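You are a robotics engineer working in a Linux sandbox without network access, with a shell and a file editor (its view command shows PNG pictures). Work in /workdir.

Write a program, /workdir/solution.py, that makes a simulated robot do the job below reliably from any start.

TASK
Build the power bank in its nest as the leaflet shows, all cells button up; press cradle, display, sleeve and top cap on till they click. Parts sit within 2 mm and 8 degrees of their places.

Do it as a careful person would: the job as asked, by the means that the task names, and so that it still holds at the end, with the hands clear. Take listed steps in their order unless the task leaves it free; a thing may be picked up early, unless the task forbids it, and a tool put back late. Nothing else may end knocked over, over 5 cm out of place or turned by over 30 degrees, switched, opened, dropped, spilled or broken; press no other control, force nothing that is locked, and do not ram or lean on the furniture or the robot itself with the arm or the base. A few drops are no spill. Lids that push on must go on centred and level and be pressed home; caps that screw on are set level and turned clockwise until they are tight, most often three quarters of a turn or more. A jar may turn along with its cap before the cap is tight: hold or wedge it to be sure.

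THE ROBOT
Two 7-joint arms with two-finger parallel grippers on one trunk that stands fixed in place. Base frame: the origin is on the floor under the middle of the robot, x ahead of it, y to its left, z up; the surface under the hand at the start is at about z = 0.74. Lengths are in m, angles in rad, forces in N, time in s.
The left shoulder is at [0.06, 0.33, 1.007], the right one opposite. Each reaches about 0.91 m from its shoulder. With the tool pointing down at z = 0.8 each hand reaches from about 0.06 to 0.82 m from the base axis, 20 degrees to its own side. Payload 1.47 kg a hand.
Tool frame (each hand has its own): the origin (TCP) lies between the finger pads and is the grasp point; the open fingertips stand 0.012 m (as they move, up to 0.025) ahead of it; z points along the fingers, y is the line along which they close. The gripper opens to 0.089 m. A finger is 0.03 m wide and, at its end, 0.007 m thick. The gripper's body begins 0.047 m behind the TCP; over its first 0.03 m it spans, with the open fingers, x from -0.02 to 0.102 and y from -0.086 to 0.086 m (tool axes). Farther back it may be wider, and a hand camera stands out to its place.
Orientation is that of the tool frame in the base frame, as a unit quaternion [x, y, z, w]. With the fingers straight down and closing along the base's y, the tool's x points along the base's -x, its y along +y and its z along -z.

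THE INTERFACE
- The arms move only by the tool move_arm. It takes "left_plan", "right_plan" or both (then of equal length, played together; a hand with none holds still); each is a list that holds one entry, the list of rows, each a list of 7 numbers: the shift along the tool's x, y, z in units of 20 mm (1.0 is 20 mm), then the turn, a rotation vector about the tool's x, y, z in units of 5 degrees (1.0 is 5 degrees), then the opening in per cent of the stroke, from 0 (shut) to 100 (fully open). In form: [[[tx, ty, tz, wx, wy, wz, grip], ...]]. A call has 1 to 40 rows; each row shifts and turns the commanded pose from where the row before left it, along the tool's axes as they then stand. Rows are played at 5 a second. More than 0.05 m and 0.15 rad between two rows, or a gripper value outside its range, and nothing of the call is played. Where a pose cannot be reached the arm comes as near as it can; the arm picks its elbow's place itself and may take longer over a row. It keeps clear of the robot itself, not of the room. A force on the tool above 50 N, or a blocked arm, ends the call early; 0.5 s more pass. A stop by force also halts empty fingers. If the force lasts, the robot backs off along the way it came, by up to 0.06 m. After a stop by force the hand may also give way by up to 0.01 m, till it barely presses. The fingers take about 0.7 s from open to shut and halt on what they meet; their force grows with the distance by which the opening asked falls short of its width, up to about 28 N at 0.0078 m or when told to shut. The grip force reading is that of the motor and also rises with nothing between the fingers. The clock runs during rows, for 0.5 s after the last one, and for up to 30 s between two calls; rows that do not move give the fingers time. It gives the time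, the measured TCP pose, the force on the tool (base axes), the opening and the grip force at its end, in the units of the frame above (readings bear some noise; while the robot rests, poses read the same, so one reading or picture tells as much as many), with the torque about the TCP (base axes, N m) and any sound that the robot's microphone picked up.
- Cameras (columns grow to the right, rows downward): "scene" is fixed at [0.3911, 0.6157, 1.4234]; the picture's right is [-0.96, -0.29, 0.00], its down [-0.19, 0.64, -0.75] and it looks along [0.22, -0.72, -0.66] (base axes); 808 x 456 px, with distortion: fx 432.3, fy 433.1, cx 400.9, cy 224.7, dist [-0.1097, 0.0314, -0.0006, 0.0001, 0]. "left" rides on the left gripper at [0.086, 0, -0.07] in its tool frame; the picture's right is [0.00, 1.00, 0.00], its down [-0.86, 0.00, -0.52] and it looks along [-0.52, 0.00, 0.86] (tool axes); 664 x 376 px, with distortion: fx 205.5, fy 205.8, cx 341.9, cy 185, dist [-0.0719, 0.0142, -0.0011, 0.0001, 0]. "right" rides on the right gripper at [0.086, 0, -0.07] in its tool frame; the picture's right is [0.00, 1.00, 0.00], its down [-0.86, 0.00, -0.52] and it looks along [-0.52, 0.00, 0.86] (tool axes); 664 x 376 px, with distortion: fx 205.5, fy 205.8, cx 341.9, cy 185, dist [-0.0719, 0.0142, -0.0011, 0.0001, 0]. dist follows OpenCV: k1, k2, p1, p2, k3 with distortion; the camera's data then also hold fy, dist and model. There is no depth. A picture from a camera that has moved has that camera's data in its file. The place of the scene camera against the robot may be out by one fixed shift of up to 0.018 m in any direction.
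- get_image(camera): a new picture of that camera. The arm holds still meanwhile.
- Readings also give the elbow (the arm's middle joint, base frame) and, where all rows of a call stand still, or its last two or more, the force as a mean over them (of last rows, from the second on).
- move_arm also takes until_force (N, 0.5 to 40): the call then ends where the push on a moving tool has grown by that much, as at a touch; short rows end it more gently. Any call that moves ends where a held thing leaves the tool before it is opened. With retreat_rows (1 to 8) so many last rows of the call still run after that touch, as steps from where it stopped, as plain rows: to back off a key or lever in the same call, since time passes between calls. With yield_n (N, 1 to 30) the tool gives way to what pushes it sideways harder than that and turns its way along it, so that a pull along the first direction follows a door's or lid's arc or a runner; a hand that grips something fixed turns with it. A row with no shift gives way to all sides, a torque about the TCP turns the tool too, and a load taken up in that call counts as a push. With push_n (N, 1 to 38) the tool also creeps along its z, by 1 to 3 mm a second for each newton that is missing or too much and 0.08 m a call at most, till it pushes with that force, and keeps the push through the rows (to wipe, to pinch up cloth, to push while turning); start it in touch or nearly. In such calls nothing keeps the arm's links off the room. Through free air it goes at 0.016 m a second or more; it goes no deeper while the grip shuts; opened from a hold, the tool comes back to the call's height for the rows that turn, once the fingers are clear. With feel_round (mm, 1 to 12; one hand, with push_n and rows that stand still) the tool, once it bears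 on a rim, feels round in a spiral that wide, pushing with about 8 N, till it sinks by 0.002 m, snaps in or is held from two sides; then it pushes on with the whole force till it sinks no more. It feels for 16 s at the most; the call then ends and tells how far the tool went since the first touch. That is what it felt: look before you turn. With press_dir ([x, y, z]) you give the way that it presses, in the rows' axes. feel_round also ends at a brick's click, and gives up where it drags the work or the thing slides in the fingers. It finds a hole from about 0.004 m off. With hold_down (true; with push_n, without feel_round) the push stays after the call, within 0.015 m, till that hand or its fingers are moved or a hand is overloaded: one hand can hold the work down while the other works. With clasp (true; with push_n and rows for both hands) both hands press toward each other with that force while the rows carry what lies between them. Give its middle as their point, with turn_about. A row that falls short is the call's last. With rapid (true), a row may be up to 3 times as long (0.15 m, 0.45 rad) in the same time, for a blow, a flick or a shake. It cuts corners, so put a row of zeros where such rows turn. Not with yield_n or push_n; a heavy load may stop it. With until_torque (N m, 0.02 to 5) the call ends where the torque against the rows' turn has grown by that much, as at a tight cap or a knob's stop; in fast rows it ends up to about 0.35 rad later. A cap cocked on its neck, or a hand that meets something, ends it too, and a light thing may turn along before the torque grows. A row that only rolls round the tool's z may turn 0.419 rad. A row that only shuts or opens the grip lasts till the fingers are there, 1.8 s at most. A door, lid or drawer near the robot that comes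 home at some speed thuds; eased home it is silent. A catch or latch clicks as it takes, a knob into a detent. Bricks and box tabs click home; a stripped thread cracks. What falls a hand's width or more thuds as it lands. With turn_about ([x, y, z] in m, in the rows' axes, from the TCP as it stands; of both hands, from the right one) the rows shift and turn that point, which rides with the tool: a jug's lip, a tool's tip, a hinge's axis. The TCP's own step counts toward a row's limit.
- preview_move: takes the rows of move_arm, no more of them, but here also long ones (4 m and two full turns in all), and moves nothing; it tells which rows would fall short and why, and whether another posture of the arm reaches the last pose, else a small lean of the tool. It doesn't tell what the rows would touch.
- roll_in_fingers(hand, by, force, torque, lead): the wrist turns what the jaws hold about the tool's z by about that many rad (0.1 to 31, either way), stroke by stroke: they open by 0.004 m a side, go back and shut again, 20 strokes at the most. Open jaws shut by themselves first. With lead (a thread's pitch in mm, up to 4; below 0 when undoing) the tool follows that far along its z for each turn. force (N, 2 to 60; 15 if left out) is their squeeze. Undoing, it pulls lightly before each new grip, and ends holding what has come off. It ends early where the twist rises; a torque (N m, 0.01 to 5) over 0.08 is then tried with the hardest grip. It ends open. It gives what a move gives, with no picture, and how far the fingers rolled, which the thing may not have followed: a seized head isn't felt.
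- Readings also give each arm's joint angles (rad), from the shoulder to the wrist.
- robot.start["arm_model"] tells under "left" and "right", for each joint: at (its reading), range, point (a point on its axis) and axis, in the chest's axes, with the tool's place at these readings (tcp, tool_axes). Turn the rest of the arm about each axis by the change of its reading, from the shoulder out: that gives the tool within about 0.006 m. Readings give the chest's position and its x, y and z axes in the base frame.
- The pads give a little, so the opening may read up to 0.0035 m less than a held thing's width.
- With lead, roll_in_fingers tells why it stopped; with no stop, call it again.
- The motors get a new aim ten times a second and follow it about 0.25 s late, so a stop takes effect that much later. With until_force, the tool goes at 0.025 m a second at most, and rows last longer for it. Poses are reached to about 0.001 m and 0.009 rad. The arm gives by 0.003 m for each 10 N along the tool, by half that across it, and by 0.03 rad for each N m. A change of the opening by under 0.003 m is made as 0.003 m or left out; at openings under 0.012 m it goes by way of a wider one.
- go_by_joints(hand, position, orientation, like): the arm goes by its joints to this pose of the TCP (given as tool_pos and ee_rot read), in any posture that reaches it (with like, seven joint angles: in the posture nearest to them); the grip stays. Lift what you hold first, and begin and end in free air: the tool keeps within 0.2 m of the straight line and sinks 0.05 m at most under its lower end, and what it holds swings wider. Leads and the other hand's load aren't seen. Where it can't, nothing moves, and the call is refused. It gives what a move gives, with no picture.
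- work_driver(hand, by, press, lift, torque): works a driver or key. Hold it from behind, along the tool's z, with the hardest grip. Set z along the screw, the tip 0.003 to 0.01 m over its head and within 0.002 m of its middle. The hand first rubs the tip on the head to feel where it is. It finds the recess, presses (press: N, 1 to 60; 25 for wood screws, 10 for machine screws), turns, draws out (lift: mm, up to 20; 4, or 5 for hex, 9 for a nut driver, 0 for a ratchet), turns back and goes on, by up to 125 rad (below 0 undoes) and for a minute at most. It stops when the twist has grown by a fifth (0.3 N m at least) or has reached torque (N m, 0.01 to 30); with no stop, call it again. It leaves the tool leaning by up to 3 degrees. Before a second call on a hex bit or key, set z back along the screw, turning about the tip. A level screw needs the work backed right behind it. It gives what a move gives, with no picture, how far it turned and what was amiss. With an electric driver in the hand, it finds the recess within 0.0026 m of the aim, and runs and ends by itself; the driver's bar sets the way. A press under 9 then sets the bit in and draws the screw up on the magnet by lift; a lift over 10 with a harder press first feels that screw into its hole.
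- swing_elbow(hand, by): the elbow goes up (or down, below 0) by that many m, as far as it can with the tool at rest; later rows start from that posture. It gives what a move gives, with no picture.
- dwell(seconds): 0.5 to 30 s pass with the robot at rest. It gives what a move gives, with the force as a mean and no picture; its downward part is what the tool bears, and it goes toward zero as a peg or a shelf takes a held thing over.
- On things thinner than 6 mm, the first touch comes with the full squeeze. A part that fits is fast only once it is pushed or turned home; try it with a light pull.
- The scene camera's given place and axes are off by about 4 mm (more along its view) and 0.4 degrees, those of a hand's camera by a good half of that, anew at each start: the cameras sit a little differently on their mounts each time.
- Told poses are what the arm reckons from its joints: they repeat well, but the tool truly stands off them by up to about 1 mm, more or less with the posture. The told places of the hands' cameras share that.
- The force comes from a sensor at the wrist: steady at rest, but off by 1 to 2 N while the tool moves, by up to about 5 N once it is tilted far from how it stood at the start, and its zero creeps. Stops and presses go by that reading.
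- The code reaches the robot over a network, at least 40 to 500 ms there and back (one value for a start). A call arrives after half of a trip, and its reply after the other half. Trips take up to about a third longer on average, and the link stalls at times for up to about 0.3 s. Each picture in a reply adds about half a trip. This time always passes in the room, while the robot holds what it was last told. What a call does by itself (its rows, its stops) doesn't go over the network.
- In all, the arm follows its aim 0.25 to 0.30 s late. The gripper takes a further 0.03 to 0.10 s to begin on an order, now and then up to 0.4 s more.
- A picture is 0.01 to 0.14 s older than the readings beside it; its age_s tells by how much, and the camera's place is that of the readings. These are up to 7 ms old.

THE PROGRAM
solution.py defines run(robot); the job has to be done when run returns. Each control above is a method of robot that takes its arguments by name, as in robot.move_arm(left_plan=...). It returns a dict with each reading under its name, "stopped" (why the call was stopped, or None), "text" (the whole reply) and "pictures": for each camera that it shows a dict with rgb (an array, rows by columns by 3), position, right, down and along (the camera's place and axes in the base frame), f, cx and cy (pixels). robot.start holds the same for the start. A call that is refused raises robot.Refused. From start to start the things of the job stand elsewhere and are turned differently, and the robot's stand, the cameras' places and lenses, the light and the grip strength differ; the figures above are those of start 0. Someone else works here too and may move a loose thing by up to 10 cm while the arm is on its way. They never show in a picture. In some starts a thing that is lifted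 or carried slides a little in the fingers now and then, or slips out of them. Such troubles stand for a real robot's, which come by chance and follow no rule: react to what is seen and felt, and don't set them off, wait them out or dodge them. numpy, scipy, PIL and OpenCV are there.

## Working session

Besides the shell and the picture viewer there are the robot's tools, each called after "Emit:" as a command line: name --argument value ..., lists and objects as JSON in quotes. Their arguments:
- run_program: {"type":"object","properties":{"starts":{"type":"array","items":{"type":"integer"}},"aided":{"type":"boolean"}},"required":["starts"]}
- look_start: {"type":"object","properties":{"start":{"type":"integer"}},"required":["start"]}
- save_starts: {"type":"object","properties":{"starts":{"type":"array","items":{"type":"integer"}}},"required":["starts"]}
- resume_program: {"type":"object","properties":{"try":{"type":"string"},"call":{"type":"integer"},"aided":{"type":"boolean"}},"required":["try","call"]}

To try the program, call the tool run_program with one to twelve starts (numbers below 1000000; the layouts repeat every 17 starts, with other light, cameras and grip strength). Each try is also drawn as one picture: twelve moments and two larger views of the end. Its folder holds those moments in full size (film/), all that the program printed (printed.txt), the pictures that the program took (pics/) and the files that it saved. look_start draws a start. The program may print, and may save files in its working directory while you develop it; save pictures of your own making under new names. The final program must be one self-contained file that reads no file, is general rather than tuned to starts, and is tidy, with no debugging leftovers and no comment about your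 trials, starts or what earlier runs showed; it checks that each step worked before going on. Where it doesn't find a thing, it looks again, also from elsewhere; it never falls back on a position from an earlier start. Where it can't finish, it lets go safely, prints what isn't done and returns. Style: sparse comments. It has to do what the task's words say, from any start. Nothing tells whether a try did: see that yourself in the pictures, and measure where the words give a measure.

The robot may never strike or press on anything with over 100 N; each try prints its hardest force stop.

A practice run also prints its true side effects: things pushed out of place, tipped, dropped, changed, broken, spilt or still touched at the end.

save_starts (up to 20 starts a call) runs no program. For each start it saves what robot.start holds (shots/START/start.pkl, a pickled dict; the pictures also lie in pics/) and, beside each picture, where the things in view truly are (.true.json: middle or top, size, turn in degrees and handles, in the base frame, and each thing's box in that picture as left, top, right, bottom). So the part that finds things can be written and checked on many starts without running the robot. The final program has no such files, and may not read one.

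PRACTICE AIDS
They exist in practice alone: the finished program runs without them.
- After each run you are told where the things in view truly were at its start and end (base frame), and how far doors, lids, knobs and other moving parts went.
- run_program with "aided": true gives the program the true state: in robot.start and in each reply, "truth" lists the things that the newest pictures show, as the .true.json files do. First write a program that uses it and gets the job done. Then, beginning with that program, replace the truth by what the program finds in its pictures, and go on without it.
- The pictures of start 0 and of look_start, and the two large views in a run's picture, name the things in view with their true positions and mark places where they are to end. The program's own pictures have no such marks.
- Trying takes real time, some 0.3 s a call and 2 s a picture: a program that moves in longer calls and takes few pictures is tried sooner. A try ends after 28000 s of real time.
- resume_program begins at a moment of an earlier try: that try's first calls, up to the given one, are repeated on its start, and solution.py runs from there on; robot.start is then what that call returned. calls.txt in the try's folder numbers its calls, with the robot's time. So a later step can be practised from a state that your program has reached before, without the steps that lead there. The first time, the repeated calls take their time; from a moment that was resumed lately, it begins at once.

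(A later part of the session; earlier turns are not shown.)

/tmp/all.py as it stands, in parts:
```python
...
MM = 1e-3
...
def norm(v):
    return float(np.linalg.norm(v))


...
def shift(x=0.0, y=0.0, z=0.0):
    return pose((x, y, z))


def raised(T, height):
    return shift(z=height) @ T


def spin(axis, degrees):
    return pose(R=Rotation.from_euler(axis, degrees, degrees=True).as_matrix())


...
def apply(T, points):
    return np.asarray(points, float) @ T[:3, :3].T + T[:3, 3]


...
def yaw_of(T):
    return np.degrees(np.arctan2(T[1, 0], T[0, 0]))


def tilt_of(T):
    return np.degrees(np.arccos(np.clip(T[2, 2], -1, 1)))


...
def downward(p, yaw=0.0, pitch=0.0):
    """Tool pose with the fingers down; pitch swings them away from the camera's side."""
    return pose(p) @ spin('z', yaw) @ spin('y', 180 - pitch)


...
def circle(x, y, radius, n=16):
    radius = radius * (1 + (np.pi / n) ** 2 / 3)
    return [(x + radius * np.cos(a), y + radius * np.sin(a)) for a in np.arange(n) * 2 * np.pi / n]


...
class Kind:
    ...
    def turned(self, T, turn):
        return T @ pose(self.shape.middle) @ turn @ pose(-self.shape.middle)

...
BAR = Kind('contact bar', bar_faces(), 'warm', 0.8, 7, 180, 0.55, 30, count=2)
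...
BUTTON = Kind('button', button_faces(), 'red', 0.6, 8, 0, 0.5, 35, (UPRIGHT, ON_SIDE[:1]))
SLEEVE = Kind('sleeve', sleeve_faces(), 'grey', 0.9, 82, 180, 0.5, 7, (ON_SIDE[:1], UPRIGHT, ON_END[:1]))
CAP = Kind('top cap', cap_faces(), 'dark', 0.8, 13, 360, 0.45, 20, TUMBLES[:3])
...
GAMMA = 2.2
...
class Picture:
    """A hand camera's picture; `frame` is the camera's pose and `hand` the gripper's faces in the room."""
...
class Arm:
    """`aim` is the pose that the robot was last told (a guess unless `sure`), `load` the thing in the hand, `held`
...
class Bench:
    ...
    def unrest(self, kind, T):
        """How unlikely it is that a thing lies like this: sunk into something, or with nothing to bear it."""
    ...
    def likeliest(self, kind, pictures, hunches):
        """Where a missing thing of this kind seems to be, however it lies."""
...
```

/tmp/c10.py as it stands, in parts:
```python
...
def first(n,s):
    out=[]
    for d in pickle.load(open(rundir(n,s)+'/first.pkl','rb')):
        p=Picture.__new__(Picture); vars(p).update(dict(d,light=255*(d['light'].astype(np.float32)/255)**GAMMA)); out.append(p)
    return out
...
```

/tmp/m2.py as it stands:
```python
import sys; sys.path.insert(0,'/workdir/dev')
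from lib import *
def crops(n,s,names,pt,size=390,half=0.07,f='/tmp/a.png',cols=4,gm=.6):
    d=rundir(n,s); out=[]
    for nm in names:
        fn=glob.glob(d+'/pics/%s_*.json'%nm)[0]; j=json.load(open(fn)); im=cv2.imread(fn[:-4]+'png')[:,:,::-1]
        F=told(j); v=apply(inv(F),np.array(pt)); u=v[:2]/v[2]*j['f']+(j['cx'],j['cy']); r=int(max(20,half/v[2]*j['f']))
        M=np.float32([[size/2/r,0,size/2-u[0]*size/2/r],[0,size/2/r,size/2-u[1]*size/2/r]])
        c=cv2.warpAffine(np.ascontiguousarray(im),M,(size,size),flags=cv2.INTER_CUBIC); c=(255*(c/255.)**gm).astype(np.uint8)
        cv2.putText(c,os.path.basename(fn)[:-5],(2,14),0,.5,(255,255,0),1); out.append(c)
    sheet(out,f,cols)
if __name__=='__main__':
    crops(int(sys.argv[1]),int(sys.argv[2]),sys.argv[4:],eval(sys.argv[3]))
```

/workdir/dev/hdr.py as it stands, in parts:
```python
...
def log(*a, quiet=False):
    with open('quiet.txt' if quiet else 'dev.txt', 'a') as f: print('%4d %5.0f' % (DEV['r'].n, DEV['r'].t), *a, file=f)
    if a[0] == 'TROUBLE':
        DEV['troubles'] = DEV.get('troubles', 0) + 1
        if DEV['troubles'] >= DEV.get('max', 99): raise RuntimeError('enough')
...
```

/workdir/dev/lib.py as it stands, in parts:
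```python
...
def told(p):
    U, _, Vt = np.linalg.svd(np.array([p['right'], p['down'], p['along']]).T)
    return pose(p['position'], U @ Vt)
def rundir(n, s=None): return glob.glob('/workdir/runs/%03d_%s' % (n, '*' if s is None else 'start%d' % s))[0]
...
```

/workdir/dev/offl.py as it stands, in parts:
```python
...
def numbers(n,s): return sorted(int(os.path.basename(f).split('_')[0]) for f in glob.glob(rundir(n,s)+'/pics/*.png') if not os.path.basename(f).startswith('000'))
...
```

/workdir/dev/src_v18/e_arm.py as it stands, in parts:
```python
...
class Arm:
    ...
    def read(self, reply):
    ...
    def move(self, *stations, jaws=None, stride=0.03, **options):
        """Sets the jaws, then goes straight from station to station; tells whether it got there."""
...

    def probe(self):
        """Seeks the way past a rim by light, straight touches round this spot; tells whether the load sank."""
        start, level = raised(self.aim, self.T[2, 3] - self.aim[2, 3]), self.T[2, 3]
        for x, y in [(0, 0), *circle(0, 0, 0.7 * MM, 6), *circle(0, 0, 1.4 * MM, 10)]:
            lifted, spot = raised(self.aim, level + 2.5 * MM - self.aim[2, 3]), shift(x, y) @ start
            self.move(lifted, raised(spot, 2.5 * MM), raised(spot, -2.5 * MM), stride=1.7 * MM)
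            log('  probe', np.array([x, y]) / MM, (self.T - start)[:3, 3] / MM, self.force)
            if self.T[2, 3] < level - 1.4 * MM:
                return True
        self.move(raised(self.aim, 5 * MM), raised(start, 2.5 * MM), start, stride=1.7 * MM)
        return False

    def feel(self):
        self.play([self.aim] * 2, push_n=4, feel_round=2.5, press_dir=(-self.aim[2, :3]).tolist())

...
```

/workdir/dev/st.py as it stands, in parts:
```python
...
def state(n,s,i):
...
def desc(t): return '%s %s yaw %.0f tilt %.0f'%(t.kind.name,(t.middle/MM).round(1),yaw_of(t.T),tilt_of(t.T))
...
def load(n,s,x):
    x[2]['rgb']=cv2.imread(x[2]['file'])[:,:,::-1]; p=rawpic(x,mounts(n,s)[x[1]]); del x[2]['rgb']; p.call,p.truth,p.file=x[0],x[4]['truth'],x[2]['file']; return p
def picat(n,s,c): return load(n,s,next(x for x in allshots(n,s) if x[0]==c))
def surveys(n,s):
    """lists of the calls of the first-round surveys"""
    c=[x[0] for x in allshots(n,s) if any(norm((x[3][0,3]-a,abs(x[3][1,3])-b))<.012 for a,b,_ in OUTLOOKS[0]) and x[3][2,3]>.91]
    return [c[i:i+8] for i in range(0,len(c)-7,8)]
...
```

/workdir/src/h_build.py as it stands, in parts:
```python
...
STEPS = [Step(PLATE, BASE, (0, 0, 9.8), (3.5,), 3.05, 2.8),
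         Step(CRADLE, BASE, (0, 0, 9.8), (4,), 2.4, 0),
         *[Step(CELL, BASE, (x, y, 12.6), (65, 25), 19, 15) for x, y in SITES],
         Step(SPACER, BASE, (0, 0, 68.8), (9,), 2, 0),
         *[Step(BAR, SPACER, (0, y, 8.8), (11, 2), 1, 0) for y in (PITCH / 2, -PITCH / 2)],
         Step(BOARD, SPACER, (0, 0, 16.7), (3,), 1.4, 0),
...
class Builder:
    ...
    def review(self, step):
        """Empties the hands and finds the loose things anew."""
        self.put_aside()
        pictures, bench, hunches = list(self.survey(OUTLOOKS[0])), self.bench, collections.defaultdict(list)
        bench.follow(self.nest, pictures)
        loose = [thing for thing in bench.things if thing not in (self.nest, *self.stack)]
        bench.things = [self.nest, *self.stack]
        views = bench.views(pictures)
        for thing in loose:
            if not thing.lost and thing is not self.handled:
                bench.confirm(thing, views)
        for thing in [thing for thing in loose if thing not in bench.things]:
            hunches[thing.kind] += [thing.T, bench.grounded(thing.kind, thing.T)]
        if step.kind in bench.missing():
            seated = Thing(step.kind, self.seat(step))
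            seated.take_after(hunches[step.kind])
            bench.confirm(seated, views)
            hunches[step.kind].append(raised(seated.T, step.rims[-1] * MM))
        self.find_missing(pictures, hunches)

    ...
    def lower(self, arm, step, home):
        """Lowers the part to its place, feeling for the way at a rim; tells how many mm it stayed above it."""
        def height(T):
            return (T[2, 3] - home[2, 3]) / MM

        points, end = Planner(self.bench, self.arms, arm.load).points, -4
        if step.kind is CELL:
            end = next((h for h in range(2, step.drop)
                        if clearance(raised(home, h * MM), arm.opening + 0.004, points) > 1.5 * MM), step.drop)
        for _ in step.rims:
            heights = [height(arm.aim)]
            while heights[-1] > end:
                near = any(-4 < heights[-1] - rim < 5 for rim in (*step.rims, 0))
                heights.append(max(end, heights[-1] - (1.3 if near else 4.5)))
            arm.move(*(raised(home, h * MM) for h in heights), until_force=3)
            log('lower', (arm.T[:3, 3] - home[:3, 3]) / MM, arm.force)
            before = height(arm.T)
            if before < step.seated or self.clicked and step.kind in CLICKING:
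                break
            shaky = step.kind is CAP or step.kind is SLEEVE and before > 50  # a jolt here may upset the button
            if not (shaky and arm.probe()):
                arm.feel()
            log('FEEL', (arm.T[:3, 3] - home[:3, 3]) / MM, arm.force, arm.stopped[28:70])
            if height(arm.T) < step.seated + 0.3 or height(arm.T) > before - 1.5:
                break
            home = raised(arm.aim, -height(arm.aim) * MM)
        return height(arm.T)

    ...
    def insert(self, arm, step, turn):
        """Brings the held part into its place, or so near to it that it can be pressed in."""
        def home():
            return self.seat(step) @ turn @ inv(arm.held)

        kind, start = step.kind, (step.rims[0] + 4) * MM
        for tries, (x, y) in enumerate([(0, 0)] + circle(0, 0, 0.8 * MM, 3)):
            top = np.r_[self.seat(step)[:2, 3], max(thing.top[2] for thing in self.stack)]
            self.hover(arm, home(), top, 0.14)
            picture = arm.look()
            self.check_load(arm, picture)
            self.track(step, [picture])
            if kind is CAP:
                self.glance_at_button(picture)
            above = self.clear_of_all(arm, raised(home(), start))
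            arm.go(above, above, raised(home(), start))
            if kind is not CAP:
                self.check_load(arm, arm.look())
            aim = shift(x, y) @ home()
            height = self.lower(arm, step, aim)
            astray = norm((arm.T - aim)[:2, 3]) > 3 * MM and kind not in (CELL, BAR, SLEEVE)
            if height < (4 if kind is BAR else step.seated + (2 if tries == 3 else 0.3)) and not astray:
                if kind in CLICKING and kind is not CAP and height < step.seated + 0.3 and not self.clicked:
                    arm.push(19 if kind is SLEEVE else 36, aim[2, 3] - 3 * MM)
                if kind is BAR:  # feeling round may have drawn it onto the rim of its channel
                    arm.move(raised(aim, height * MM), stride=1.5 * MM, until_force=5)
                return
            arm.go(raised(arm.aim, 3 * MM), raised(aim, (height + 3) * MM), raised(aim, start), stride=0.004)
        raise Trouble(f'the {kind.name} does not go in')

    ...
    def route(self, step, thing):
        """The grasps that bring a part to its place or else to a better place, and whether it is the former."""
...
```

View /tmp/a.png

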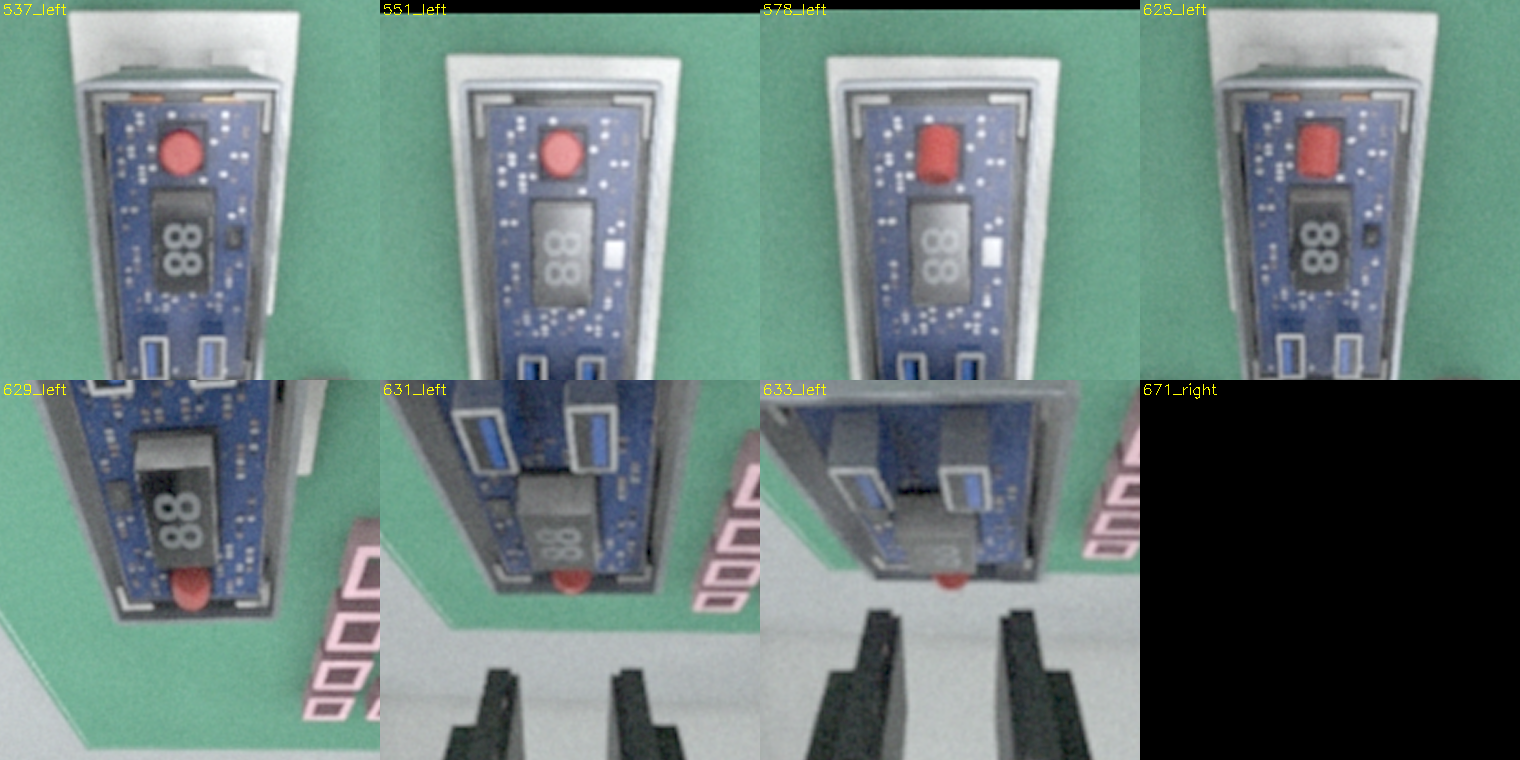

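```bash
cd /workdir; python3 - <<'EOF'
p='src/e_arm.py'; s=open(p).read()
i=s.index("    def probe(self):"); j=s.index("    def feel(self):")
s=s[:i]+'''    def probe(self, floor):
        """Seeks the way past a rim by light, straight touches round this spot, till the load sinks."""
        start, level = raised(self.aim, self.T[2, 3] - self.aim[2, 3]), self.T[2, 3]
        inner, outer = sorted(circle(0, 0, 0.7 * MM, 6)), circle(0, 0, 1.4 * MM, 8)
        for yaw, spots in ((0, [(0, 0), *inner, *outer]), (0.6, inner), (-0.6, inner)):
            for spot in (shift(x, y) @ start @ spin('z', yaw) for x, y in spots):
                lifted = raised(self.aim, level + 2.5 * MM - self.aim[2, 3])
                self.move(lifted, raised(spot, 2.5 * MM), raised(spot, -2.5 * MM), stride=1.7 * MM)
                log('  probe', yaw, (spot - start)[:2, 3] / MM, (self.T - start)[:3, 3] / MM, self.force)
                if self.T[2, 3] < max(level - 1.5 * MM, floor):
                    return
        self.move(raised(self.aim, 5 * MM), raised(start, 2.5 * MM), start, stride=1.7 * MM)

'''+s[j:]
open(p,'w').write(s)
p='src/h_build.py'; s=open(p).read()
a="""            shaky = step.kind is CAP or step.kind is SLEEVE and before > 50  # a jolt here may upset the button
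            if not (shaky and arm.probe()):
                arm.feel()
"""
b="""            if step.kind is CAP or step.kind is SLEEVE and before > 50:  # dragging here would upset the button
                arm.probe(home[2, 3] + (step.seated - 0.4) * MM)
            else:
                arm.feel()
"""
assert a in s; s=s.replace(a,b)
a="""            if height < (4 if kind is BAR else step.seated + (2 if tries == 3 else 0.3)) and not astray:
"""
b="""            spare = 3 if kind is BAR else 2 if tries == 3 and kind is not CAP else 0.3
            if height < step.seated + spare and not astray:
"""
assert a in s; s=s.replace(a,b)
a="""            hunches[step.kind].append(raised(seated.T, step.rims[-1] * MM))
"""
b=a+"""            if step.kind is BUTTON:
                hunches[BUTTON] += [BUTTON.turned(seated.T @ shift(x * MM, y * MM), spin('y', 90))
                                    for x in range(-60, 7, 11) for y in (-12, 12)]
"""
assert a in s; s=s.replace(a,b)
open(p,'w').write(s)
EOF
grep -n "^def circle" -A5 src/*.py; ls runs/072_start194 | grep state | tr '\n' ' '
cat > dev/hunch.py <<'EOF'
import sys; sys.path.insert(0,'/workdir/dev')
from st import *
B=state(72,194,645); d=rundir(72,194); b=B.bench
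for x in pickle.load(open(d+'/first.pkl','rb')):
    p=Picture.__new__(Picture); vars(p).update(dict(x, light=255*(x['light'].astype(np.float32)/255)**GAMMA)); b.first_pictures.append(p)
S=[c for c in surveys(72,194) if c[0]>585][0]; print(S); P=[picat(72,194,c) for c in S]
seat=B.seat(STEPS[15]); print(seat[:3,3], [desc(t) for t in b.decoys])
H=[BUTTON.turned(seat@shift(x*MM,y*MM),spin('y',90)) for x in range(-60,7,11) for y in (-12,12)]
print([round(b.unrest(BUTTON,T),2) for T in H]); t0=time.time()
g=b.likeliest(BUTTON,P,H); print(g and desc(g), time.time()-t0)
if g:
    b.things.append(g); t0=time.time(); gr,direct=B.route(STEPS[15],g)
    print(direct,[(x.arm.hand,round(x.cost,1),round(x.width/MM,1),round(180-tilt_of(g.T@x.hold))) for x in gr],time.time()-t0)
EOF
V=1 timeout 280 python3 dev/hunch.py
```

```text
src/b_mesh.py:38:def circle(x, y, radius, n=16):
src/b_mesh.py-39-    radius = radius * (1 + (np.pi / n) ** 2 / 3)
src/b_mesh.py-40-    return [(x + radius * np.cos(a), y + radius * np.sin(a)) for a in np.arange(n) * 2 * np.pi / n]
src/b_mesh.py-41-
src/b_mesh.py-42-
src/b_mesh.py-43-def prism(outline, z0, z1, shade, side=None, facets=4):
state1001.pkl state101.pkl state1059.pkl state1117.pkl state1175.pkl state121.pkl state142.pkl state185.pkl state203.pkl state224.pkl state241.pkl state261.pkl state279.pkl state298.pkl state317.pkl state336.pkl state353.pkl state376.pkl state395.pkl state44.pkl state456.pkl state486.pkl state570.pkl state59.pkl state645.pkl state711.pkl state769.pkl state827.pkl state84.pkl state885.pkl state943.pkl [613, 648, 651, 654, 657, 662, 665, 668]
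[0.571 0.037 0.833] []
[np.float64(2.0), np.float64(2.0), np.float64(2.0), np.float64(2.0), np.float64(0.0), np.float64(0.0), np.float64(0.0), np.float64(0.0), np.float64(0.0), np.float64(0.0), np.float64(0.0), np.float64(0.0), np.float64(0.0), np.float64(0.0)]
  likely button 0.7 0.0 [558.041  74.386 838.451] 90 1
  likely button 0.7 0.0 [582.037  74.837 838.451] 90 1
  likely button 0.7 0.0 [558.248  63.388 838.451] 90 1
  likely button 0.7 0.0 [582.244  63.839 838.451] 90 1
  likely button 0.7 0.0 [558.455  52.39  838.451] 90 1
  likely button 0.7 0.0 [582.451  52.841 838.451] 90 1
  likely button 0.7 0.0 [558.662  41.392 838.451] 90 1
  likely button 0.7 0.05 [584.802  42.747 835.93 ] 76 1
  likely button 0.7 0.34 [558.464  29.092 838.431] 83 1
  likely button 0.7 0.0 [582.864  30.845 838.451] 90 1
button [558.5  29.1 838.4] yaw 147 tilt 83 7.040660619735718
False [('right', np.float64(20.5), np.float64(8.7), 54)] 26.894301891326904
```

```bash
cd /workdir; sed -i 's/for x in range(-60, 7, 11) for y in (-12, 12)\]/for x in range(-38, 7, 11) for y in (-12, 12)]/' src/h_build.py; python3 - <<'EOF'
p='src/h_build.py'; s=open(p).read()
a="            if step.kind is BUTTON:\n                hunches[BUTTON] +="
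assert a in s; s=s.replace(a,"            if step.kind is BUTTON:  # it may have rolled on the board\n                hunches[BUTTON] +=")
open(p,'w').write(s)
EOF
cat src/*.py > /tmp/all.py; python3 dev/flake.py /tmp/all.py | grep -v "{'log'}"; rm -rf dev/src_v19; cp -r src dev/src_v19; python3 dev/clean.py; python3 dev/flake.py solution.py; grep -n "log(\|log\.\|open(\|pickle\|truth" solution.py; cp solution.py dev/clean_v19.py; python3 - <<'EOF'
import sys; sys.path.insert(0,'/workdir'); sys.dont_write_bytecode=True
import solution as S, numpy as np
a=S.Arm.__new__(S.Arm); a.aim=S.downward((.5,0,.85),90); a.T=a.aim.copy(); n=[]
def move(*st,**k):
    a.aim=st[-1].copy(); a.T=a.aim.copy(); a.T[2,3]=max(a.T[2,3],.85); n.append((a.aim[:3,3]*1e3).round(1).tolist()+[round(S.yaw_of(a.aim),1)])
a.move=move; a.probe(.848); print(len(n),n[:3],n[-3:])
EOF
sed -n '/def lower/,/def across/p' solution.py
```

```text
unused []
unused methods []
unused attrs set()
2373 lines; longest 120
unused []
unused methods []
unused attrs set()
836:    glow, grey = np.log(total), ramp(np.maximum(np.maximum(r, g), b), 0.48, 0.41)
948:                ratio = np.log((now.clip(0) + 0.03) / (then.clip(0) + 0.03))
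28 [[500.0, 0.0, 847.5, np.float64(-90.0)], [499.2, 0.0, 847.5, np.float64(-90.0)], [499.6, -0.7, 847.5, np.float64(-90.0)]] [[500.4, 0.7, 847.5, np.float64(-89.4)], [500.8, 0.0, 847.5, np.float64(-89.4)], [500.0, 0.0, 850.0, np.float64(-90.0)]]
    def lower(self, arm, step, home):
        """Lowers the part to its place, feeling for the way at a rim; tells how many mm it stayed above it."""
        def height(T):
            return (T[2, 3] - home[2, 3]) / MM

        points, end = Planner(self.bench, self.arms, arm.load).points, -4
        if step.kind is CELL:
            end = next((h for h in range(2, step.drop)
                        if clearance(raised(home, h * MM), arm.opening + 0.004, points) > 1.5 * MM), step.drop)
        for _ in step.rims:
            heights = [height(arm.aim)]
            while heights[-1] > end:
                near = any(-4 < heights[-1] - rim < 5 for rim in (*step.rims, 0))
                heights.append(max(end, heights[-1] - (1.3 if near else 4.5)))
            arm.move(*(raised(home, h * MM) for h in heights), until_force=3)
            before = height(arm.T)
            if before < step.seated or self.clicked and step.kind in CLICKING:
                break
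            if step.kind is CAP or step.kind is SLEEVE and before > 50:  # dragging here would upset the button
                arm.probe(home[2, 3] + (step.seated - 0.4) * MM)
            else:
                arm.feel()
            if height(arm.T) < step.seated + 0.3 or height(arm.T) > before - 1.5:
                break
            home = raised(arm.aim, -height(arm.aim) * MM)
        return height(arm.T)

    def glance_at_button(self, picture):
        button, = self.bench.all(BUTTON)
        standing = self.observe(button, [picture], (1, 1, 1.5, 3, 3, 3))
        if self.or_toppled(button, button.T, standing, [picture], 0.1) is not standing:
            raise Trouble(f'the {BUTTON.name} seems to have toppled')

    def insert(self, arm, step, turn):
        """Brings the held part into its place, or so near to it that it can be pressed in."""
        def home():
            return self.seat(step) @ turn @ inv(arm.held)

        kind, start = step.kind, (step.rims[0] + 4) * MM
        for tries, (x, y) in enumerate([(0, 0)] + circle(0, 0, 0.8 * MM, 3)):
            top = np.r_[self.seat(step)[:2, 3], max(thing.top[2] for thing in self.stack)]
            self.hover(arm, home(), top, 0.14)
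            picture = arm.look()
            self.check_load(arm, picture)
            self.track(step, [picture])
            if kind is CAP:
                self.glance_at_button(picture)
            above = self.clear_of_all(arm, raised(home(), start))
            arm.go(above, above, raised(home(), start))
            if kind is not CAP:
                self.check_load(arm, arm.look())
            aim = shift(x, y) @ home()
            height = self.lower(arm, step, aim)
            astray = norm((arm.T - aim)[:2, 3]) > 3 * MM and kind not in (CELL, BAR, SLEEVE)
            spare = 3 if kind is BAR else 2 if tries == 3 and kind is not CAP else 0.3
            if height < step.seated + spare and not astray:
                if kind in CLICKING and kind is not CAP and height < step.seated + 0.3 and not self.clicked:
                    arm.push(19 if kind is SLEEVE else 36, aim[2, 3] - 3 * MM)
                if kind is BAR:  # feeling round may have drawn it onto the rim of its channel
                    arm.move(raised(aim, height * MM), stride=1.5 * MM, until_force=5)
                return
            arm.go(raised(arm.aim, 3 * MM), raised(aim, (height + 3) * MM), raised(aim, start), stride=0.004)
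        raise Trouble(f'the {kind.name} does not go in')

    def across(self, arm, point):
```

Emit:
run_program --starts '[204,205,206,207,208,209,210,211,212,213,214,215]'

```text
start 204: the program ran to its end; ended at 2029 s after 955 calls; force stops 0; side effects: none; picture: runs/073_start204/film.png
truly, at the start (base frame, m): contact plate middle [0.545, 0.095, 0.755], turned -90.0 degrees; lithium cell middle [0.636, -0.116, 0.778], turned -35.0 degrees; lithium cell middle [0.765, -0.083, 0.778], turned 90.0 degrees; lithium cell middle [0.702, -0.06, 0.778], turned 75.0 degrees; lithium cell middle [0.727, -0.321, 0.778], turned -96.0 degrees; lithium cell middle [0.611, -0.195, 0.778], turned 100.0 degrees; lithium cell middle [0.675, -0.224, 0.778], turned -164.0 degrees; lithium cell middle [0.777, -0.048, 0.778], turned -34.0 degrees; lithium cell middle [0.688, -0.343, 0.778], turned 12.0 degrees; cell spacer middle [0.702, 0.056, 0.756], turned 105.0 degrees; contact bar middle [0.535, 0.22, 0.758], turned -90.0 degrees; contact bar middle [0.58, 0.22, 0.758], turned -90.0 degrees; charging board middle [0.65, 0.22, 0.76], turned -90.0 degrees; power button cap middle [0.786, 0.185, 0.751], turned -137.0 degrees; cell cradle middle [0.62, 0.095, 0.76], turned -90.0 degrees; charge display middle [0.626, 0.318, 0.745], turned 22.0 degrees
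truly, at the end (base frame, m): lithium cell middle [0.61, -0.065, 0.791], turned -113.0 degrees; cell cradle middle [0.621, -0.035, 0.77], turned -90.0 degrees; metal sleeve middle [0.621, -0.035, 0.797], turned 90.0 degrees; top cap middle [0.621, -0.035, 0.841], turned -90.0 degrees
the contact bar slipped out of the fingers; looking again
the contact bar was missed; looking again
the contact bar has moved; looking again
the display was missed; looking again
the display was missed; looking again
the display is not to be seen; looking again
the display is not to be seen; looking again
the display is not to be seen; looking again
the display slipped out of the fingers; looking again
the power bank is built

start 205: the program ran to its end; ended at 825 s after 536 calls; force stops 0; side effects: none; picture: runs/073_start205/film.png
truly, at the start (base frame, m): contact plate middle [0.495, 0.145, 0.755], turned -90.0 degrees; lithium cell middle [0.621, -0.125, 0.778], turned 166.0 degrees; lithium cell middle [0.732, 0.035, 0.778], turned -178.0 degrees; lithium cell middle [0.568, -0.186, 0.778], turned -28.0 degrees; lithium cell middle [0.73, -0.246, 0.778], turned 179.0 degrees; lithium cell middle [0.729, -0.12, 0.778], turned 6.0 degrees; lithium cell middle [0.621, -0.05, 0.778], turned 30.0 degrees; lithium cell middle [0.61, -0.183, 0.778], turned 136.0 degrees; lithium cell middle [0.685, -0.253, 0.778], turned 19.0 degrees; cell spacer middle [0.671, 0.054, 0.756], turned -61.0 degrees; contact bar middle [0.485, 0.27, 0.758], turned -90.0 degrees; contact bar middle [0.53, 0.27, 0.758], turned -90.0 degrees; charging board middle [0.6, 0.27, 0.76], turned -90.0 degrees; power button cap middle [0.733, 0.192, 0.751], turned 35.0 degrees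; cell cradle middle [0.65, 0.159, 0.76], turned 111.0 degrees; charge display middle [0.652, 0.362, 0.749], turned -114.0 degrees
truly, at the end (base frame, m): metal sleeve middle [0.57, 0.015, 0.797], turned 89.0 degrees; top cap middle [0.57, 0.015, 0.841], turned -91.0 degrees; power bank base middle [0.57, 0.015, 0.755], turned -90.0 degrees
the cell was missed; looking again
the power bank is built

start 206: the program ran to its end; ended at 908 s after 554 calls; force stops 0; side effects: none; picture: runs/073_start206/film.png
truly, at the start (base frame, m): contact plate middle [0.495, 0.145, 0.755], turned -90.0 degrees; lithium cell middle [0.692, -0.018, 0.778], turned 59.0 degrees; lithium cell middle [0.638, -0.025, 0.778], turned -165.0 degrees; lithium cell middle [0.739, 0.033, 0.778], turned 79.0 degrees; lithium cell middle [0.655, -0.304, 0.778], turned 73.0 degrees; lithium cell middle [0.652, 0.022, 0.778], turned -6.0 degrees; lithium cell middle [0.578, -0.098, 0.778], turned -131.0 degrees; lithium cell middle [0.564, -0.142, 0.778], turned -80.0 degrees; lithium cell middle [0.698, -0.239, 0.778], turned -132.0 degrees; cell spacer middle [0.682, 0.112, 0.756], turned -171.0 degrees; contact bar middle [0.485, 0.27, 0.758], turned -90.0 degrees; contact bar middle [0.53, 0.27, 0.758], turned -90.0 degrees; charging board middle [0.6, 0.27, 0.76], turned -90.0 degrees; power button cap middle [0.7, 0.188, 0.751], turned -147.0 degrees; cell cradle middle [0.57, 0.145, 0.76], turned -90.0 degrees; charge display middle [0.555, 0.347, 0.751], turned -56.0 degrees
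truly, at the end (base frame, m): charging board middle [0.57, 0.015, 0.837], turned -90.0 degrees; power button cap middle [0.57, -0.014, 0.838], turned 69.0 degrees; charge display middle [0.57, 0.009, 0.838], turned -89.0 degrees; metal sleeve middle [0.57, 0.015, 0.797], turned 90.0 degrees; top cap middle [0.57, 0.015, 0.841], turned -90.0 degrees
the cell slipped out of the fingers; looking again
the power bank is built

start 207: the program ran to its end; ended at 1938 s after 1061 calls; force stops 0; side effects: none; picture: runs/073_start207/film.png
truly, at the start (base frame, m): contact plate middle [0.495, 0.095, 0.755], turned -90.0 degrees; lithium cell middle [0.571, 0.04, 0.778], turned -30.0 degrees; lithium cell middle [0.548, 0.088, 0.778], turned -88.0 degrees; lithium cell middle [0.699, 0.077, 0.778], turned -116.0 degrees; lithium cell middle [0.622, -0.334, 0.778], turned 42.0 degrees; lithium cell middle [0.69, 0.004, 0.778], turned 117.0 degrees; lithium cell middle [0.564, -0.166, 0.778], turned 149.0 degrees; lithium cell middle [0.614, -0.187, 0.778], turned 80.0 degrees; lithium cell middle [0.581, -0.42, 0.749], turned 177.0 degrees; cell spacer middle [0.65, 0.095, 0.756], turned -90.0 degrees; contact bar middle [0.485, 0.22, 0.758], turned -90.0 degrees; contact bar middle [0.53, 0.22, 0.758], turned -90.0 degrees; charging board middle [0.6, 0.22, 0.76], turned -90.0 degrees; cell cradle middle [0.68, -0.083, 0.76], turned 179.0 degrees; charge display middle [0.718, 0.318, 0.745], turned 83.0 degrees; metal sleeve middle [0.45, -0.187, 0.769], turned -139.0 degrees
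truly, at the end (base frame, m): cell spacer middle [0.571, -0.034, 0.825], turned -90.0 degrees; charging board middle [0.571, -0.034, 0.837], turned -90.0 degrees; power button cap middle [0.483, -0.181, 0.751], turned -126.0 degrees; charge display middle [0.571, -0.04, 0.838], turned 90.0 degrees; metal sleeve middle [0.571, -0.034, 0.797], turned 90.0 degrees; top cap middle [0.497, -0.029, 0.753], turned -105.0 degrees; power bank base middle [0.571, -0.034, 0.755], turned -90.0 degrees
the charging board is not to be seen in the nest; looking again
the charging board is not to be seen in the nest; looking again
the charging board is not to be seen in the nest; looking again
the charging board is not to be seen in the nest; looking again
the charging board is not to be seen in the nest; looking again
the charging board is not to be seen in the nest; looking again
the charging board is not to be seen in the nest; looking again
the charging board is not to be seen in the nest; looking again
the charging board is not to be seen in the nest; looking again
the charging board is not to be seen in the nest; looking again
the charging board is not to be seen in the nest; looking again
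the charging board is not to be seen in the nest; looking again
not done: button, top cap

start 208: the program ran to its end; ended at 673 s after 441 calls; force stops 0; side effects: none; picture: runs/073_start208/film.png
truly, at the start (base frame, m): contact plate middle [0.545, 0.045, 0.755], turned -90.0 degrees; lithium cell middle [0.775, -0.095, 0.778], turned 146.0 degrees; lithium cell middle [0.761, -0.001, 0.778], turned -5.0 degrees; lithium cell middle [0.786, -0.193, 0.778], turned -55.0 degrees; lithium cell middle [0.692, -0.359, 0.778], turned 8.0 degrees; lithium cell middle [0.753, -0.134, 0.778], turned 126.0 degrees; lithium cell middle [0.623, -0.222, 0.778], turned 160.0 degrees; lithium cell middle [0.718, -0.127, 0.778], turned 13.0 degrees; lithium cell middle [0.606, -0.321, 0.778], turned -102.0 degrees; cell spacer middle [0.747, 0.129, 0.756], turned -40.0 degrees; contact bar middle [0.535, 0.17, 0.758], turned -90.0 degrees; contact bar middle [0.58, 0.17, 0.758], turned -90.0 degrees; charging board middle [0.65, 0.17, 0.76], turned -90.0 degrees; power button cap middle [0.688, -0.081, 0.751], turned 153.0 degrees; cell cradle middle [0.642, 0.059, 0.76], turned 158.0 degrees; charge display middle [0.646, 0.236, 0.751], turned 112.0 degrees
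truly, at the end (base frame, m): cell spacer middle [0.62, -0.085, 0.825], turned -90.0 degrees; charging board middle [0.621, -0.085, 0.837], turned -90.0 degrees; power button cap middle [0.621, -0.114, 0.838], turned 83.0 degrees; charge display middle [0.621, -0.091, 0.838], turned 90.0 degrees; metal sleeve middle [0.62, -0.085, 0.797], turned 91.0 degrees; top cap middle [0.62, -0.085, 0.841], turned -89.0 degrees
the power bank is built

start 209: the program ran to its end; ended at 1187 s after 721 calls; force stops 0; side effects: none; picture: runs/073_start209/film.png
truly, at the start (base frame, m): contact plate middle [0.495, 0.145, 0.755], turned -90.0 degrees; lithium cell middle [0.629, 0.067, 0.778], turned -111.0 degrees; lithium cell middle [0.655, 0.01, 0.778], turned 27.0 degrees; lithium cell middle [0.578, -0.192, 0.778], turned 16.0 degrees; lithium cell middle [0.595, -0.284, 0.778], turned 51.0 degrees; lithium cell middle [0.621, -0.038, 0.778], turned -157.0 degrees; lithium cell middle [0.721, 0.029, 0.778], turned 168.0 degrees; lithium cell middle [0.734, -0.133, 0.778], turned -132.0 degrees; lithium cell middle [0.701, -0.251, 0.778], turned -141.0 degrees; cell spacer middle [0.654, 0.119, 0.756], turned -8.0 degrees; contact bar middle [0.485, 0.27, 0.758], turned -90.0 degrees; contact bar middle [0.53, 0.27, 0.758], turned -90.0 degrees; charging board middle [0.6, 0.27, 0.76], turned -90.0 degrees; cell cradle middle [0.57, 0.145, 0.76], turned -90.0 degrees; charge display middle [0.724, 0.284, 0.751], turned 171.0 degrees; metal sleeve middle [0.446, -0.134, 0.769], turned -14.0 degrees
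truly, at the end (base frame, m): charging board middle [0.571, 0.016, 0.837], turned -90.0 degrees; power button cap middle [0.571, -0.013, 0.838], turned -158.0 degrees; charge display middle [0.571, 0.01, 0.838], turned 90.0 degrees; metal sleeve middle [0.571, 0.016, 0.797], turned 90.0 degrees; top cap middle [0.571, 0.016, 0.841], turned -90.0 degrees; power bank base middle [0.571, 0.016, 0.755], turned -90.0 degrees
the cell slipped out of the fingers; looking again
the button seems to have toppled; looking again
the button cannot be taken hold of; looking again
the power bank is built

start 210: the program ran to its end; ended at 1527 s after 810 calls; force stops 1, the hardest at 60 N; side effects: none; picture: runs/073_start210/film.png
truly, at the start (base frame, m): contact plate middle [0.495, 0.195, 0.755], turned -90.0 degrees; lithium cell middle [0.698, 0.216, 0.778], turned -67.0 degrees; lithium cell middle [0.715, 0.063, 0.778], turned -131.0 degrees; lithium cell middle [0.59, -0.033, 0.778], turned 87.0 degrees; lithium cell middle [0.614, -0.232, 0.778], turned -30.0 degrees; lithium cell middle [0.677, 0.022, 0.778], turned 168.0 degrees; lithium cell middle [0.723, -0.009, 0.778], turned -115.0 degrees; lithium cell middle [0.578, -0.08, 0.778], turned 116.0 degrees; lithium cell middle [0.658, -0.255, 0.778], turned 108.0 degrees; cell spacer middle [0.651, 0.136, 0.756], turned 93.0 degrees; contact bar middle [0.485, 0.32, 0.758], turned -90.0 degrees; contact bar middle [0.53, 0.32, 0.758], turned -90.0 degrees; charging board middle [0.6, 0.32, 0.76], turned -90.0 degrees; power button cap middle [0.695, 0.126, 0.751], turned -64.0 degrees; cell cradle middle [0.57, 0.195, 0.76], turned -90.0 degrees; charge display middle [0.651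, 0.319, 0.751], turned -166.0 degrees
truly, at the end (base frame, m): cell spacer middle [0.57, 0.064, 0.825], turned 90.0 degrees; charging board middle [0.57, 0.064, 0.837], turned -90.0 degrees; power button cap middle [0.571, 0.035, 0.838], turned -71.0 degrees; charge display middle [0.57, 0.058, 0.838], turned 90.0 degrees; metal sleeve middle [0.57, 0.065, 0.797], turned -90.0 degrees; top cap middle [0.57, 0.065, 0.841], turned -90.0 degrees; power bank base middle [0.57, 0.065, 0.755], turned -90.0 degrees; green work board middle [0.59, 0.065, 0.752], turned -90.0 degrees
the contact plate slipped out of the fingers; looking again
the contact plate was missed; looking again
the cell slipped out of the fingers; looking again
the cell was missed; looking again
the sleeve was missed; looking again
the right arm was stopped: stopped in row 5 (right hand): the force on the tool passed its limit at 60 N (the readings are from after the stop); the commanded pose is now the measured one; looking again
the power bank is built

start 211: the program ran to its end; ended at 1276 s after 729 calls; force stops 0; side effects: none; picture: runs/073_start211/film.png
truly, at the start (base frame, m): contact plate middle [0.495, 0.195, 0.755], turned -90.0 degrees; lithium cell middle [0.682, 0.147, 0.778], turned -170.0 degrees; lithium cell middle [0.608, -0.038, 0.778], turned 54.0 degrees; lithium cell middle [0.589, -0.134, 0.778], turned 159.0 degrees; lithium cell middle [0.584, -0.18, 0.778], turned 116.0 degrees; lithium cell middle [0.7, 0.183, 0.778], turned 116.0 degrees; lithium cell middle [0.737, -0.041, 0.778], turned -132.0 degrees; lithium cell middle [0.619, -0.009, 0.778], turned 18.0 degrees; lithium cell middle [0.719, -0.256, 0.778], turned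 4.0 degrees; cell spacer middle [0.613, 0.215, 0.756], turned -32.0 degrees; contact bar middle [0.485, 0.32, 0.758], turned -90.0 degrees; contact bar middle [0.53, 0.32, 0.758], turned -90.0 degrees; charging board middle [0.6, 0.32, 0.76], turned -90.0 degrees; cell cradle middle [0.696, 0.073, 0.76], turned 7.0 degrees; charge display middle [0.641, 0.4, 0.751], turned -166.0 degrees; metal sleeve middle [0.411, -0.005, 0.767], turned -173.0 degrees
truly, at the end (base frame, m): charging board middle [0.57, 0.065, 0.837], turned -90.0 degrees; power button cap middle [0.57, 0.036, 0.838], turned -147.0 degrees; charge display middle [0.57, 0.059, 0.838], turned 90.0 degrees; metal sleeve middle [0.57, 0.065, 0.797], turned 90.0 degrees; top cap middle [0.57, 0.065, 0.841], turned -90.0 degrees; power bank base middle [0.57, 0.065, 0.755], turned -90.0 degrees; green work board middle [0.59, 0.065, 0.752], turned -90.0 degrees
the cell slipped out of the fingers; looking again
the cell slipped out of the fingers; looking again
the top cap is not home; looking again
the power bank is built

start 212: the program ran to its end; ended at 793 s after 456 calls; force stops 0; side effects: none; picture: runs/073_start212/film.png
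truly, at the start (base frame, m): contact plate middle [0.545, 0.095, 0.755], turned -90.0 degrees; lithium cell middle [0.786, -0.137, 0.778], turned 116.0 degrees; lithium cell middle [0.789, -0.183, 0.778], turned -142.0 degrees; lithium cell middle [0.644, -0.201, 0.778], turned -144.0 degrees; lithium cell middle [0.7, -0.261, 0.778], turned -90.0 degrees; lithium cell middle [0.632, -0.158, 0.778], turned 171.0 degrees; lithium cell middle [0.709, -0.096, 0.778], turned 75.0 degrees; lithium cell middle [0.775, -0.038, 0.778], turned -56.0 degrees; lithium cell middle [0.663, -0.362, 0.778], turned 7.0 degrees; cell spacer middle [0.738, 0.039, 0.756], turned 45.0 degrees; contact bar middle [0.535, 0.22, 0.758], turned -90.0 degrees; contact bar middle [0.58, 0.22, 0.758], turned -90.0 degrees; charging board middle [0.65, 0.22, 0.76], turned -90.0 degrees; power button cap middle [0.646, -0.103, 0.751], turned -88.0 degrees; cell cradle middle [0.644, 0.074, 0.76], turned 70.0 degrees; charge display middle [0.759, 0.29, 0.751], turned 44.0 degrees
truly, at the end (base frame, m): lithium cell middle [0.61, -0.065, 0.791], turned -135.0 degrees; cell cradle middle [0.621, -0.034, 0.77], turned 90.0 degrees; metal sleeve middle [0.621, -0.034, 0.797], turned 90.0 degrees; top cap middle [0.621, -0.034, 0.841], turned -90.0 degrees
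the power bank is built

start 213: the program ran to its end; ended at 1891 s after 1082 calls; force stops 0; side effects: none; picture: runs/073_start213/film.png
truly, at the start (base frame, m): contact plate middle [0.495, 0.095, 0.755], turned -90.0 degrees; lithium cell middle [0.602, -0.176, 0.778], turned 123.0 degrees; lithium cell middle [0.566, -0.253, 0.778], turned -76.0 degrees; lithium cell middle [0.654, -0.034, 0.778], turned 113.0 degrees; lithium cell middle [0.596, -0.291, 0.778], turned 165.0 degrees; lithium cell middle [0.717, 0.073, 0.778], turned 141.0 degrees; lithium cell middle [0.626, -0.246, 0.778], turned -157.0 degrees; lithium cell middle [0.7, -0.027, 0.778], turned -41.0 degrees; lithium cell middle [0.706, -0.338, 0.778], turned -69.0 degrees; cell spacer middle [0.654, 0.077, 0.756], turned 101.0 degrees; contact bar middle [0.485, 0.22, 0.758], turned -90.0 degrees; contact bar middle [0.53, 0.22, 0.758], turned -90.0 degrees; charging board middle [0.6, 0.22, 0.76], turned -90.0 degrees; cell cradle middle [0.549, 0.117, 0.76], turned -90.0 degrees; charge display middle [0.565, 0.31, 0.749], turned -136.0 degrees; metal sleeve middle [0.508, -0.149, 0.769], turned 2.0 degrees
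truly, at the end (base frame, m): cell spacer middle [0.57, -0.034, 0.825], turned 90.0 degrees; charging board middle [0.57, -0.034, 0.837], turned -90.0 degrees; power button cap middle [0.525, -0.15, 0.751], turned -159.0 degrees; charge display middle [0.57, -0.04, 0.838], turned -90.0 degrees; metal sleeve middle [0.57, -0.034, 0.797], turned 90.0 degrees; top cap middle [0.535, -0.389, 0.751], turned -99.0 degrees; power bank base middle [0.57, -0.034, 0.755], turned -90.0 degrees
the cell slipped out of the fingers; looking again
the cell slipped out of the fingers; looking again
the contact bar slipped out of the fingers; looking again
the charging board is not to be seen in the nest; looking again
the button slipped out of the fingers; looking again
the charging board is not to be seen in the nest; looking again
the charging board is not to be seen in the nest; looking again
the charging board is not to be seen in the nest; looking again
the charging board is not to be seen in the nest; looking again
the charging board is not to be seen in the nest; looking again
the charging board is not to be seen in the nest; looking again
the charging board is not to be seen in the nest; looking again
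the charging board is not to be seen in the nest; looking again
the charging board is not to be seen in the nest; looking again
the charging board is not to be seen in the nest; looking again
not done: button, top cap

start 214: the program ran to its end; ended at 1070 s after 495 calls; force stops 0; side effects: none; picture: runs/073_start214/film.png
truly, at the start (base frame, m): contact plate middle [0.495, 0.145, 0.755], turned -90.0 degrees; lithium cell middle [0.673, -0.21, 0.781], turned 20.0 degrees; lithium cell middle [0.605, -0.117, 0.778], turned 24.0 degrees; lithium cell middle [0.731, -0.098, 0.778], turned 130.0 degrees; lithium cell middle [0.731, -0.28, 0.778], turned -61.0 degrees; lithium cell middle [0.643, 0.057, 0.778], turned -56.0 degrees; lithium cell middle [0.573, -0.195, 0.778], turned 29.0 degrees; lithium cell middle [0.732, -0.183, 0.778], turned -69.0 degrees; lithium cell middle [0.559, -0.28, 0.778], turned 131.0 degrees; cell spacer middle [0.703, 0.177, 0.756], turned 147.0 degrees; contact bar middle [0.485, 0.27, 0.758], turned -90.0 degrees; contact bar middle [0.53, 0.27, 0.758], turned -90.0 degrees; charging board middle [0.6, 0.27, 0.76], turned -90.0 degrees; cell cradle middle [0.572, 0.166, 0.76], turned 47.0 degrees; charge display middle [0.597, 0.354, 0.751], turned -142.0 degrees; metal sleeve middle [0.454, -0.123, 0.769], turned -108.0 degrees
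truly, at the end (base frame, m): charging board middle [0.571, 0.014, 0.837], turned -90.0 degrees; power button cap middle [0.572, -0.016, 0.838], turned -98.0 degrees; charge display middle [0.571, 0.008, 0.838], turned 91.0 degrees; metal sleeve middle [0.571, 0.014, 0.797], turned 91.0 degrees; top cap middle [0.571, 0.014, 0.841], turned -89.0 degrees; power bank base middle [0.571, 0.014, 0.755], turned -90.0 degrees
the power bank is built

start 215: the program ran to its end; ended at 835 s after 504 calls; force stops 0; side effects: none; picture: runs/073_start215/film.png
truly, at the start (base frame, m): contact plate middle [0.495, 0.095, 0.755], turned -90.0 degrees; lithium cell middle [0.698, -0.074, 0.778], turned -65.0 degrees; lithium cell middle [0.67, -0.027, 0.778], turned 118.0 degrees; lithium cell middle [0.564, -0.251, 0.778], turned -117.0 degrees; lithium cell middle [0.642, -0.335, 0.778], turned 79.0 degrees; lithium cell middle [0.692, 0.016, 0.778], turned 20.0 degrees; lithium cell middle [0.643, -0.07, 0.778], turned -130.0 degrees; lithium cell middle [0.717, -0.03, 0.778], turned -160.0 degrees; lithium cell middle [0.606, -0.32, 0.778], turned -101.0 degrees; cell spacer middle [0.69, 0.087, 0.756], turned 170.0 degrees; contact bar middle [0.485, 0.22, 0.758], turned -90.0 degrees; contact bar middle [0.53, 0.22, 0.758], turned -90.0 degrees; charging board middle [0.6, 0.22, 0.76], turned -90.0 degrees; power button cap middle [0.617, -0.009, 0.751], turned -63.0 degrees; cell cradle middle [0.589, 0.123, 0.76], turned 108.0 degrees; charge display middle [0.704, 0.222, 0.751], turned 148.0 degrees
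truly, at the end (base frame, m): charge display middle [0.57, -0.04, 0.838], turned 90.0 degrees; metal sleeve middle [0.57, -0.034, 0.797], turned 90.0 degrees; top cap middle [0.57, -0.034, 0.841], turned -90.0 degrees; power bank base middle [0.57, -0.034, 0.755], turned -90.0 degrees
the power bank is built
```

```bash
cd /workdir; cat > /tmp/near.py <<'EOF'
import sys; sys.path.insert(0,'/workdir/dev')
from offl import *
def nearlist(n,s,pt):
    out=[]
    for k in numbers(n,s):
        fn=glob.glob(rundir(n,s)+'/pics/%03d_*.json'%k)[0]; j=json.load(open(fn)); v=apply(inv(told(j)),np.array(pt))
        if norm(v)<0.165 and v[2]>0 and abs(v[0]/v[2])<0.6 and abs(v[1]/v[2])<0.8: out.append(k)
    return out
if __name__=='__main__': print(nearlist(int(sys.argv[1]),int(sys.argv[2]),eval(sys.argv[3])))
EOF
python3 /tmp/near.py 73 207 "(0.57,-0.05,0.84)"; python3 /tmp/near.py 73 213 "(0.57,-0.05,0.84)"; python3 /tmp/near.py 73 209 "(0.57,0,0.84)"
```

```text
[40, 44, 51, 55, 70, 76, 93, 121, 124, 127, 144, 146, 150, 173, 186, 191, 205, 207, 211, 226, 228, 232, 248, 250, 253, 283, 289, 301, 303, 306, 319, 321, 326, 339, 341, 347, 360, 362, 365, 378, 380, 400, 402, 405, 407, 507, 509, 511, 513, 516, 525, 579, 581, 588, 642, 693, 746, 797, 848, 902, 956, 1012, 1063, 1113]
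[40, 44, 50, 54, 74, 80, 94, 96, 113, 123, 129, 148, 164, 166, 170, 191, 194, 209, 211, 217, 323, 329, 343, 345, 348, 361, 363, 366, 379, 381, 384, 444, 446, 451, 464, 466, 470, 483, 485, 489, 505, 507, 529, 531, 534, 536, 580, 582, 584, 586, 588, 595, 631, 643, 685, 697, 738, 751, 792, 805, 846, 860, 901, 914, 955, 967, 1008, 1023, 1064, 1077, 1117, 1133]
[40, 44, 50, 54, 70, 76, 91, 93, 108, 122, 124, 128, 141, 143, 147, 149, 162, 164, 173, 175, 180, 247, 262, 264, 268, 288, 303, 305, 309, 324, 330, 348, 350, 354, 367, 369, 375, 387, 389, 395, 408, 410, 413, 429, 431, 449, 451, 454, 456, 493, 559, 561, 577, 615, 659, 661, 694, 698, 700, 702, 729, 731, 734, 736, 738, 740, 754, 759, 770]
```

```bash
cd /workdir; python3 - <<'EOF'
import sys; sys.path.insert(0,'/tmp')
from m2 import *
crops(73,207,['405','407','507','509','511','579','581','588','642','693'],(0.57,-0.04,0.84),size=300,half=0.06,f='/tmp/a1.png',cols=10)
crops(73,213,['534','536','580','582','584','595','631','643','685','697'],(0.57,-0.04,0.84),size=300,half=0.06,f='/tmp/a2.png',cols=10)
a=cv2.imread('/tmp/a1.png'); b=cv2.imread('/tmp/a2.png')
cv2.imwrite('/tmp/a.png',np.vstack([a[:,:1500],a[:,1500:],b[:,:1500],b[:,1500:]]))
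EOF
```

```text
(no output)
```

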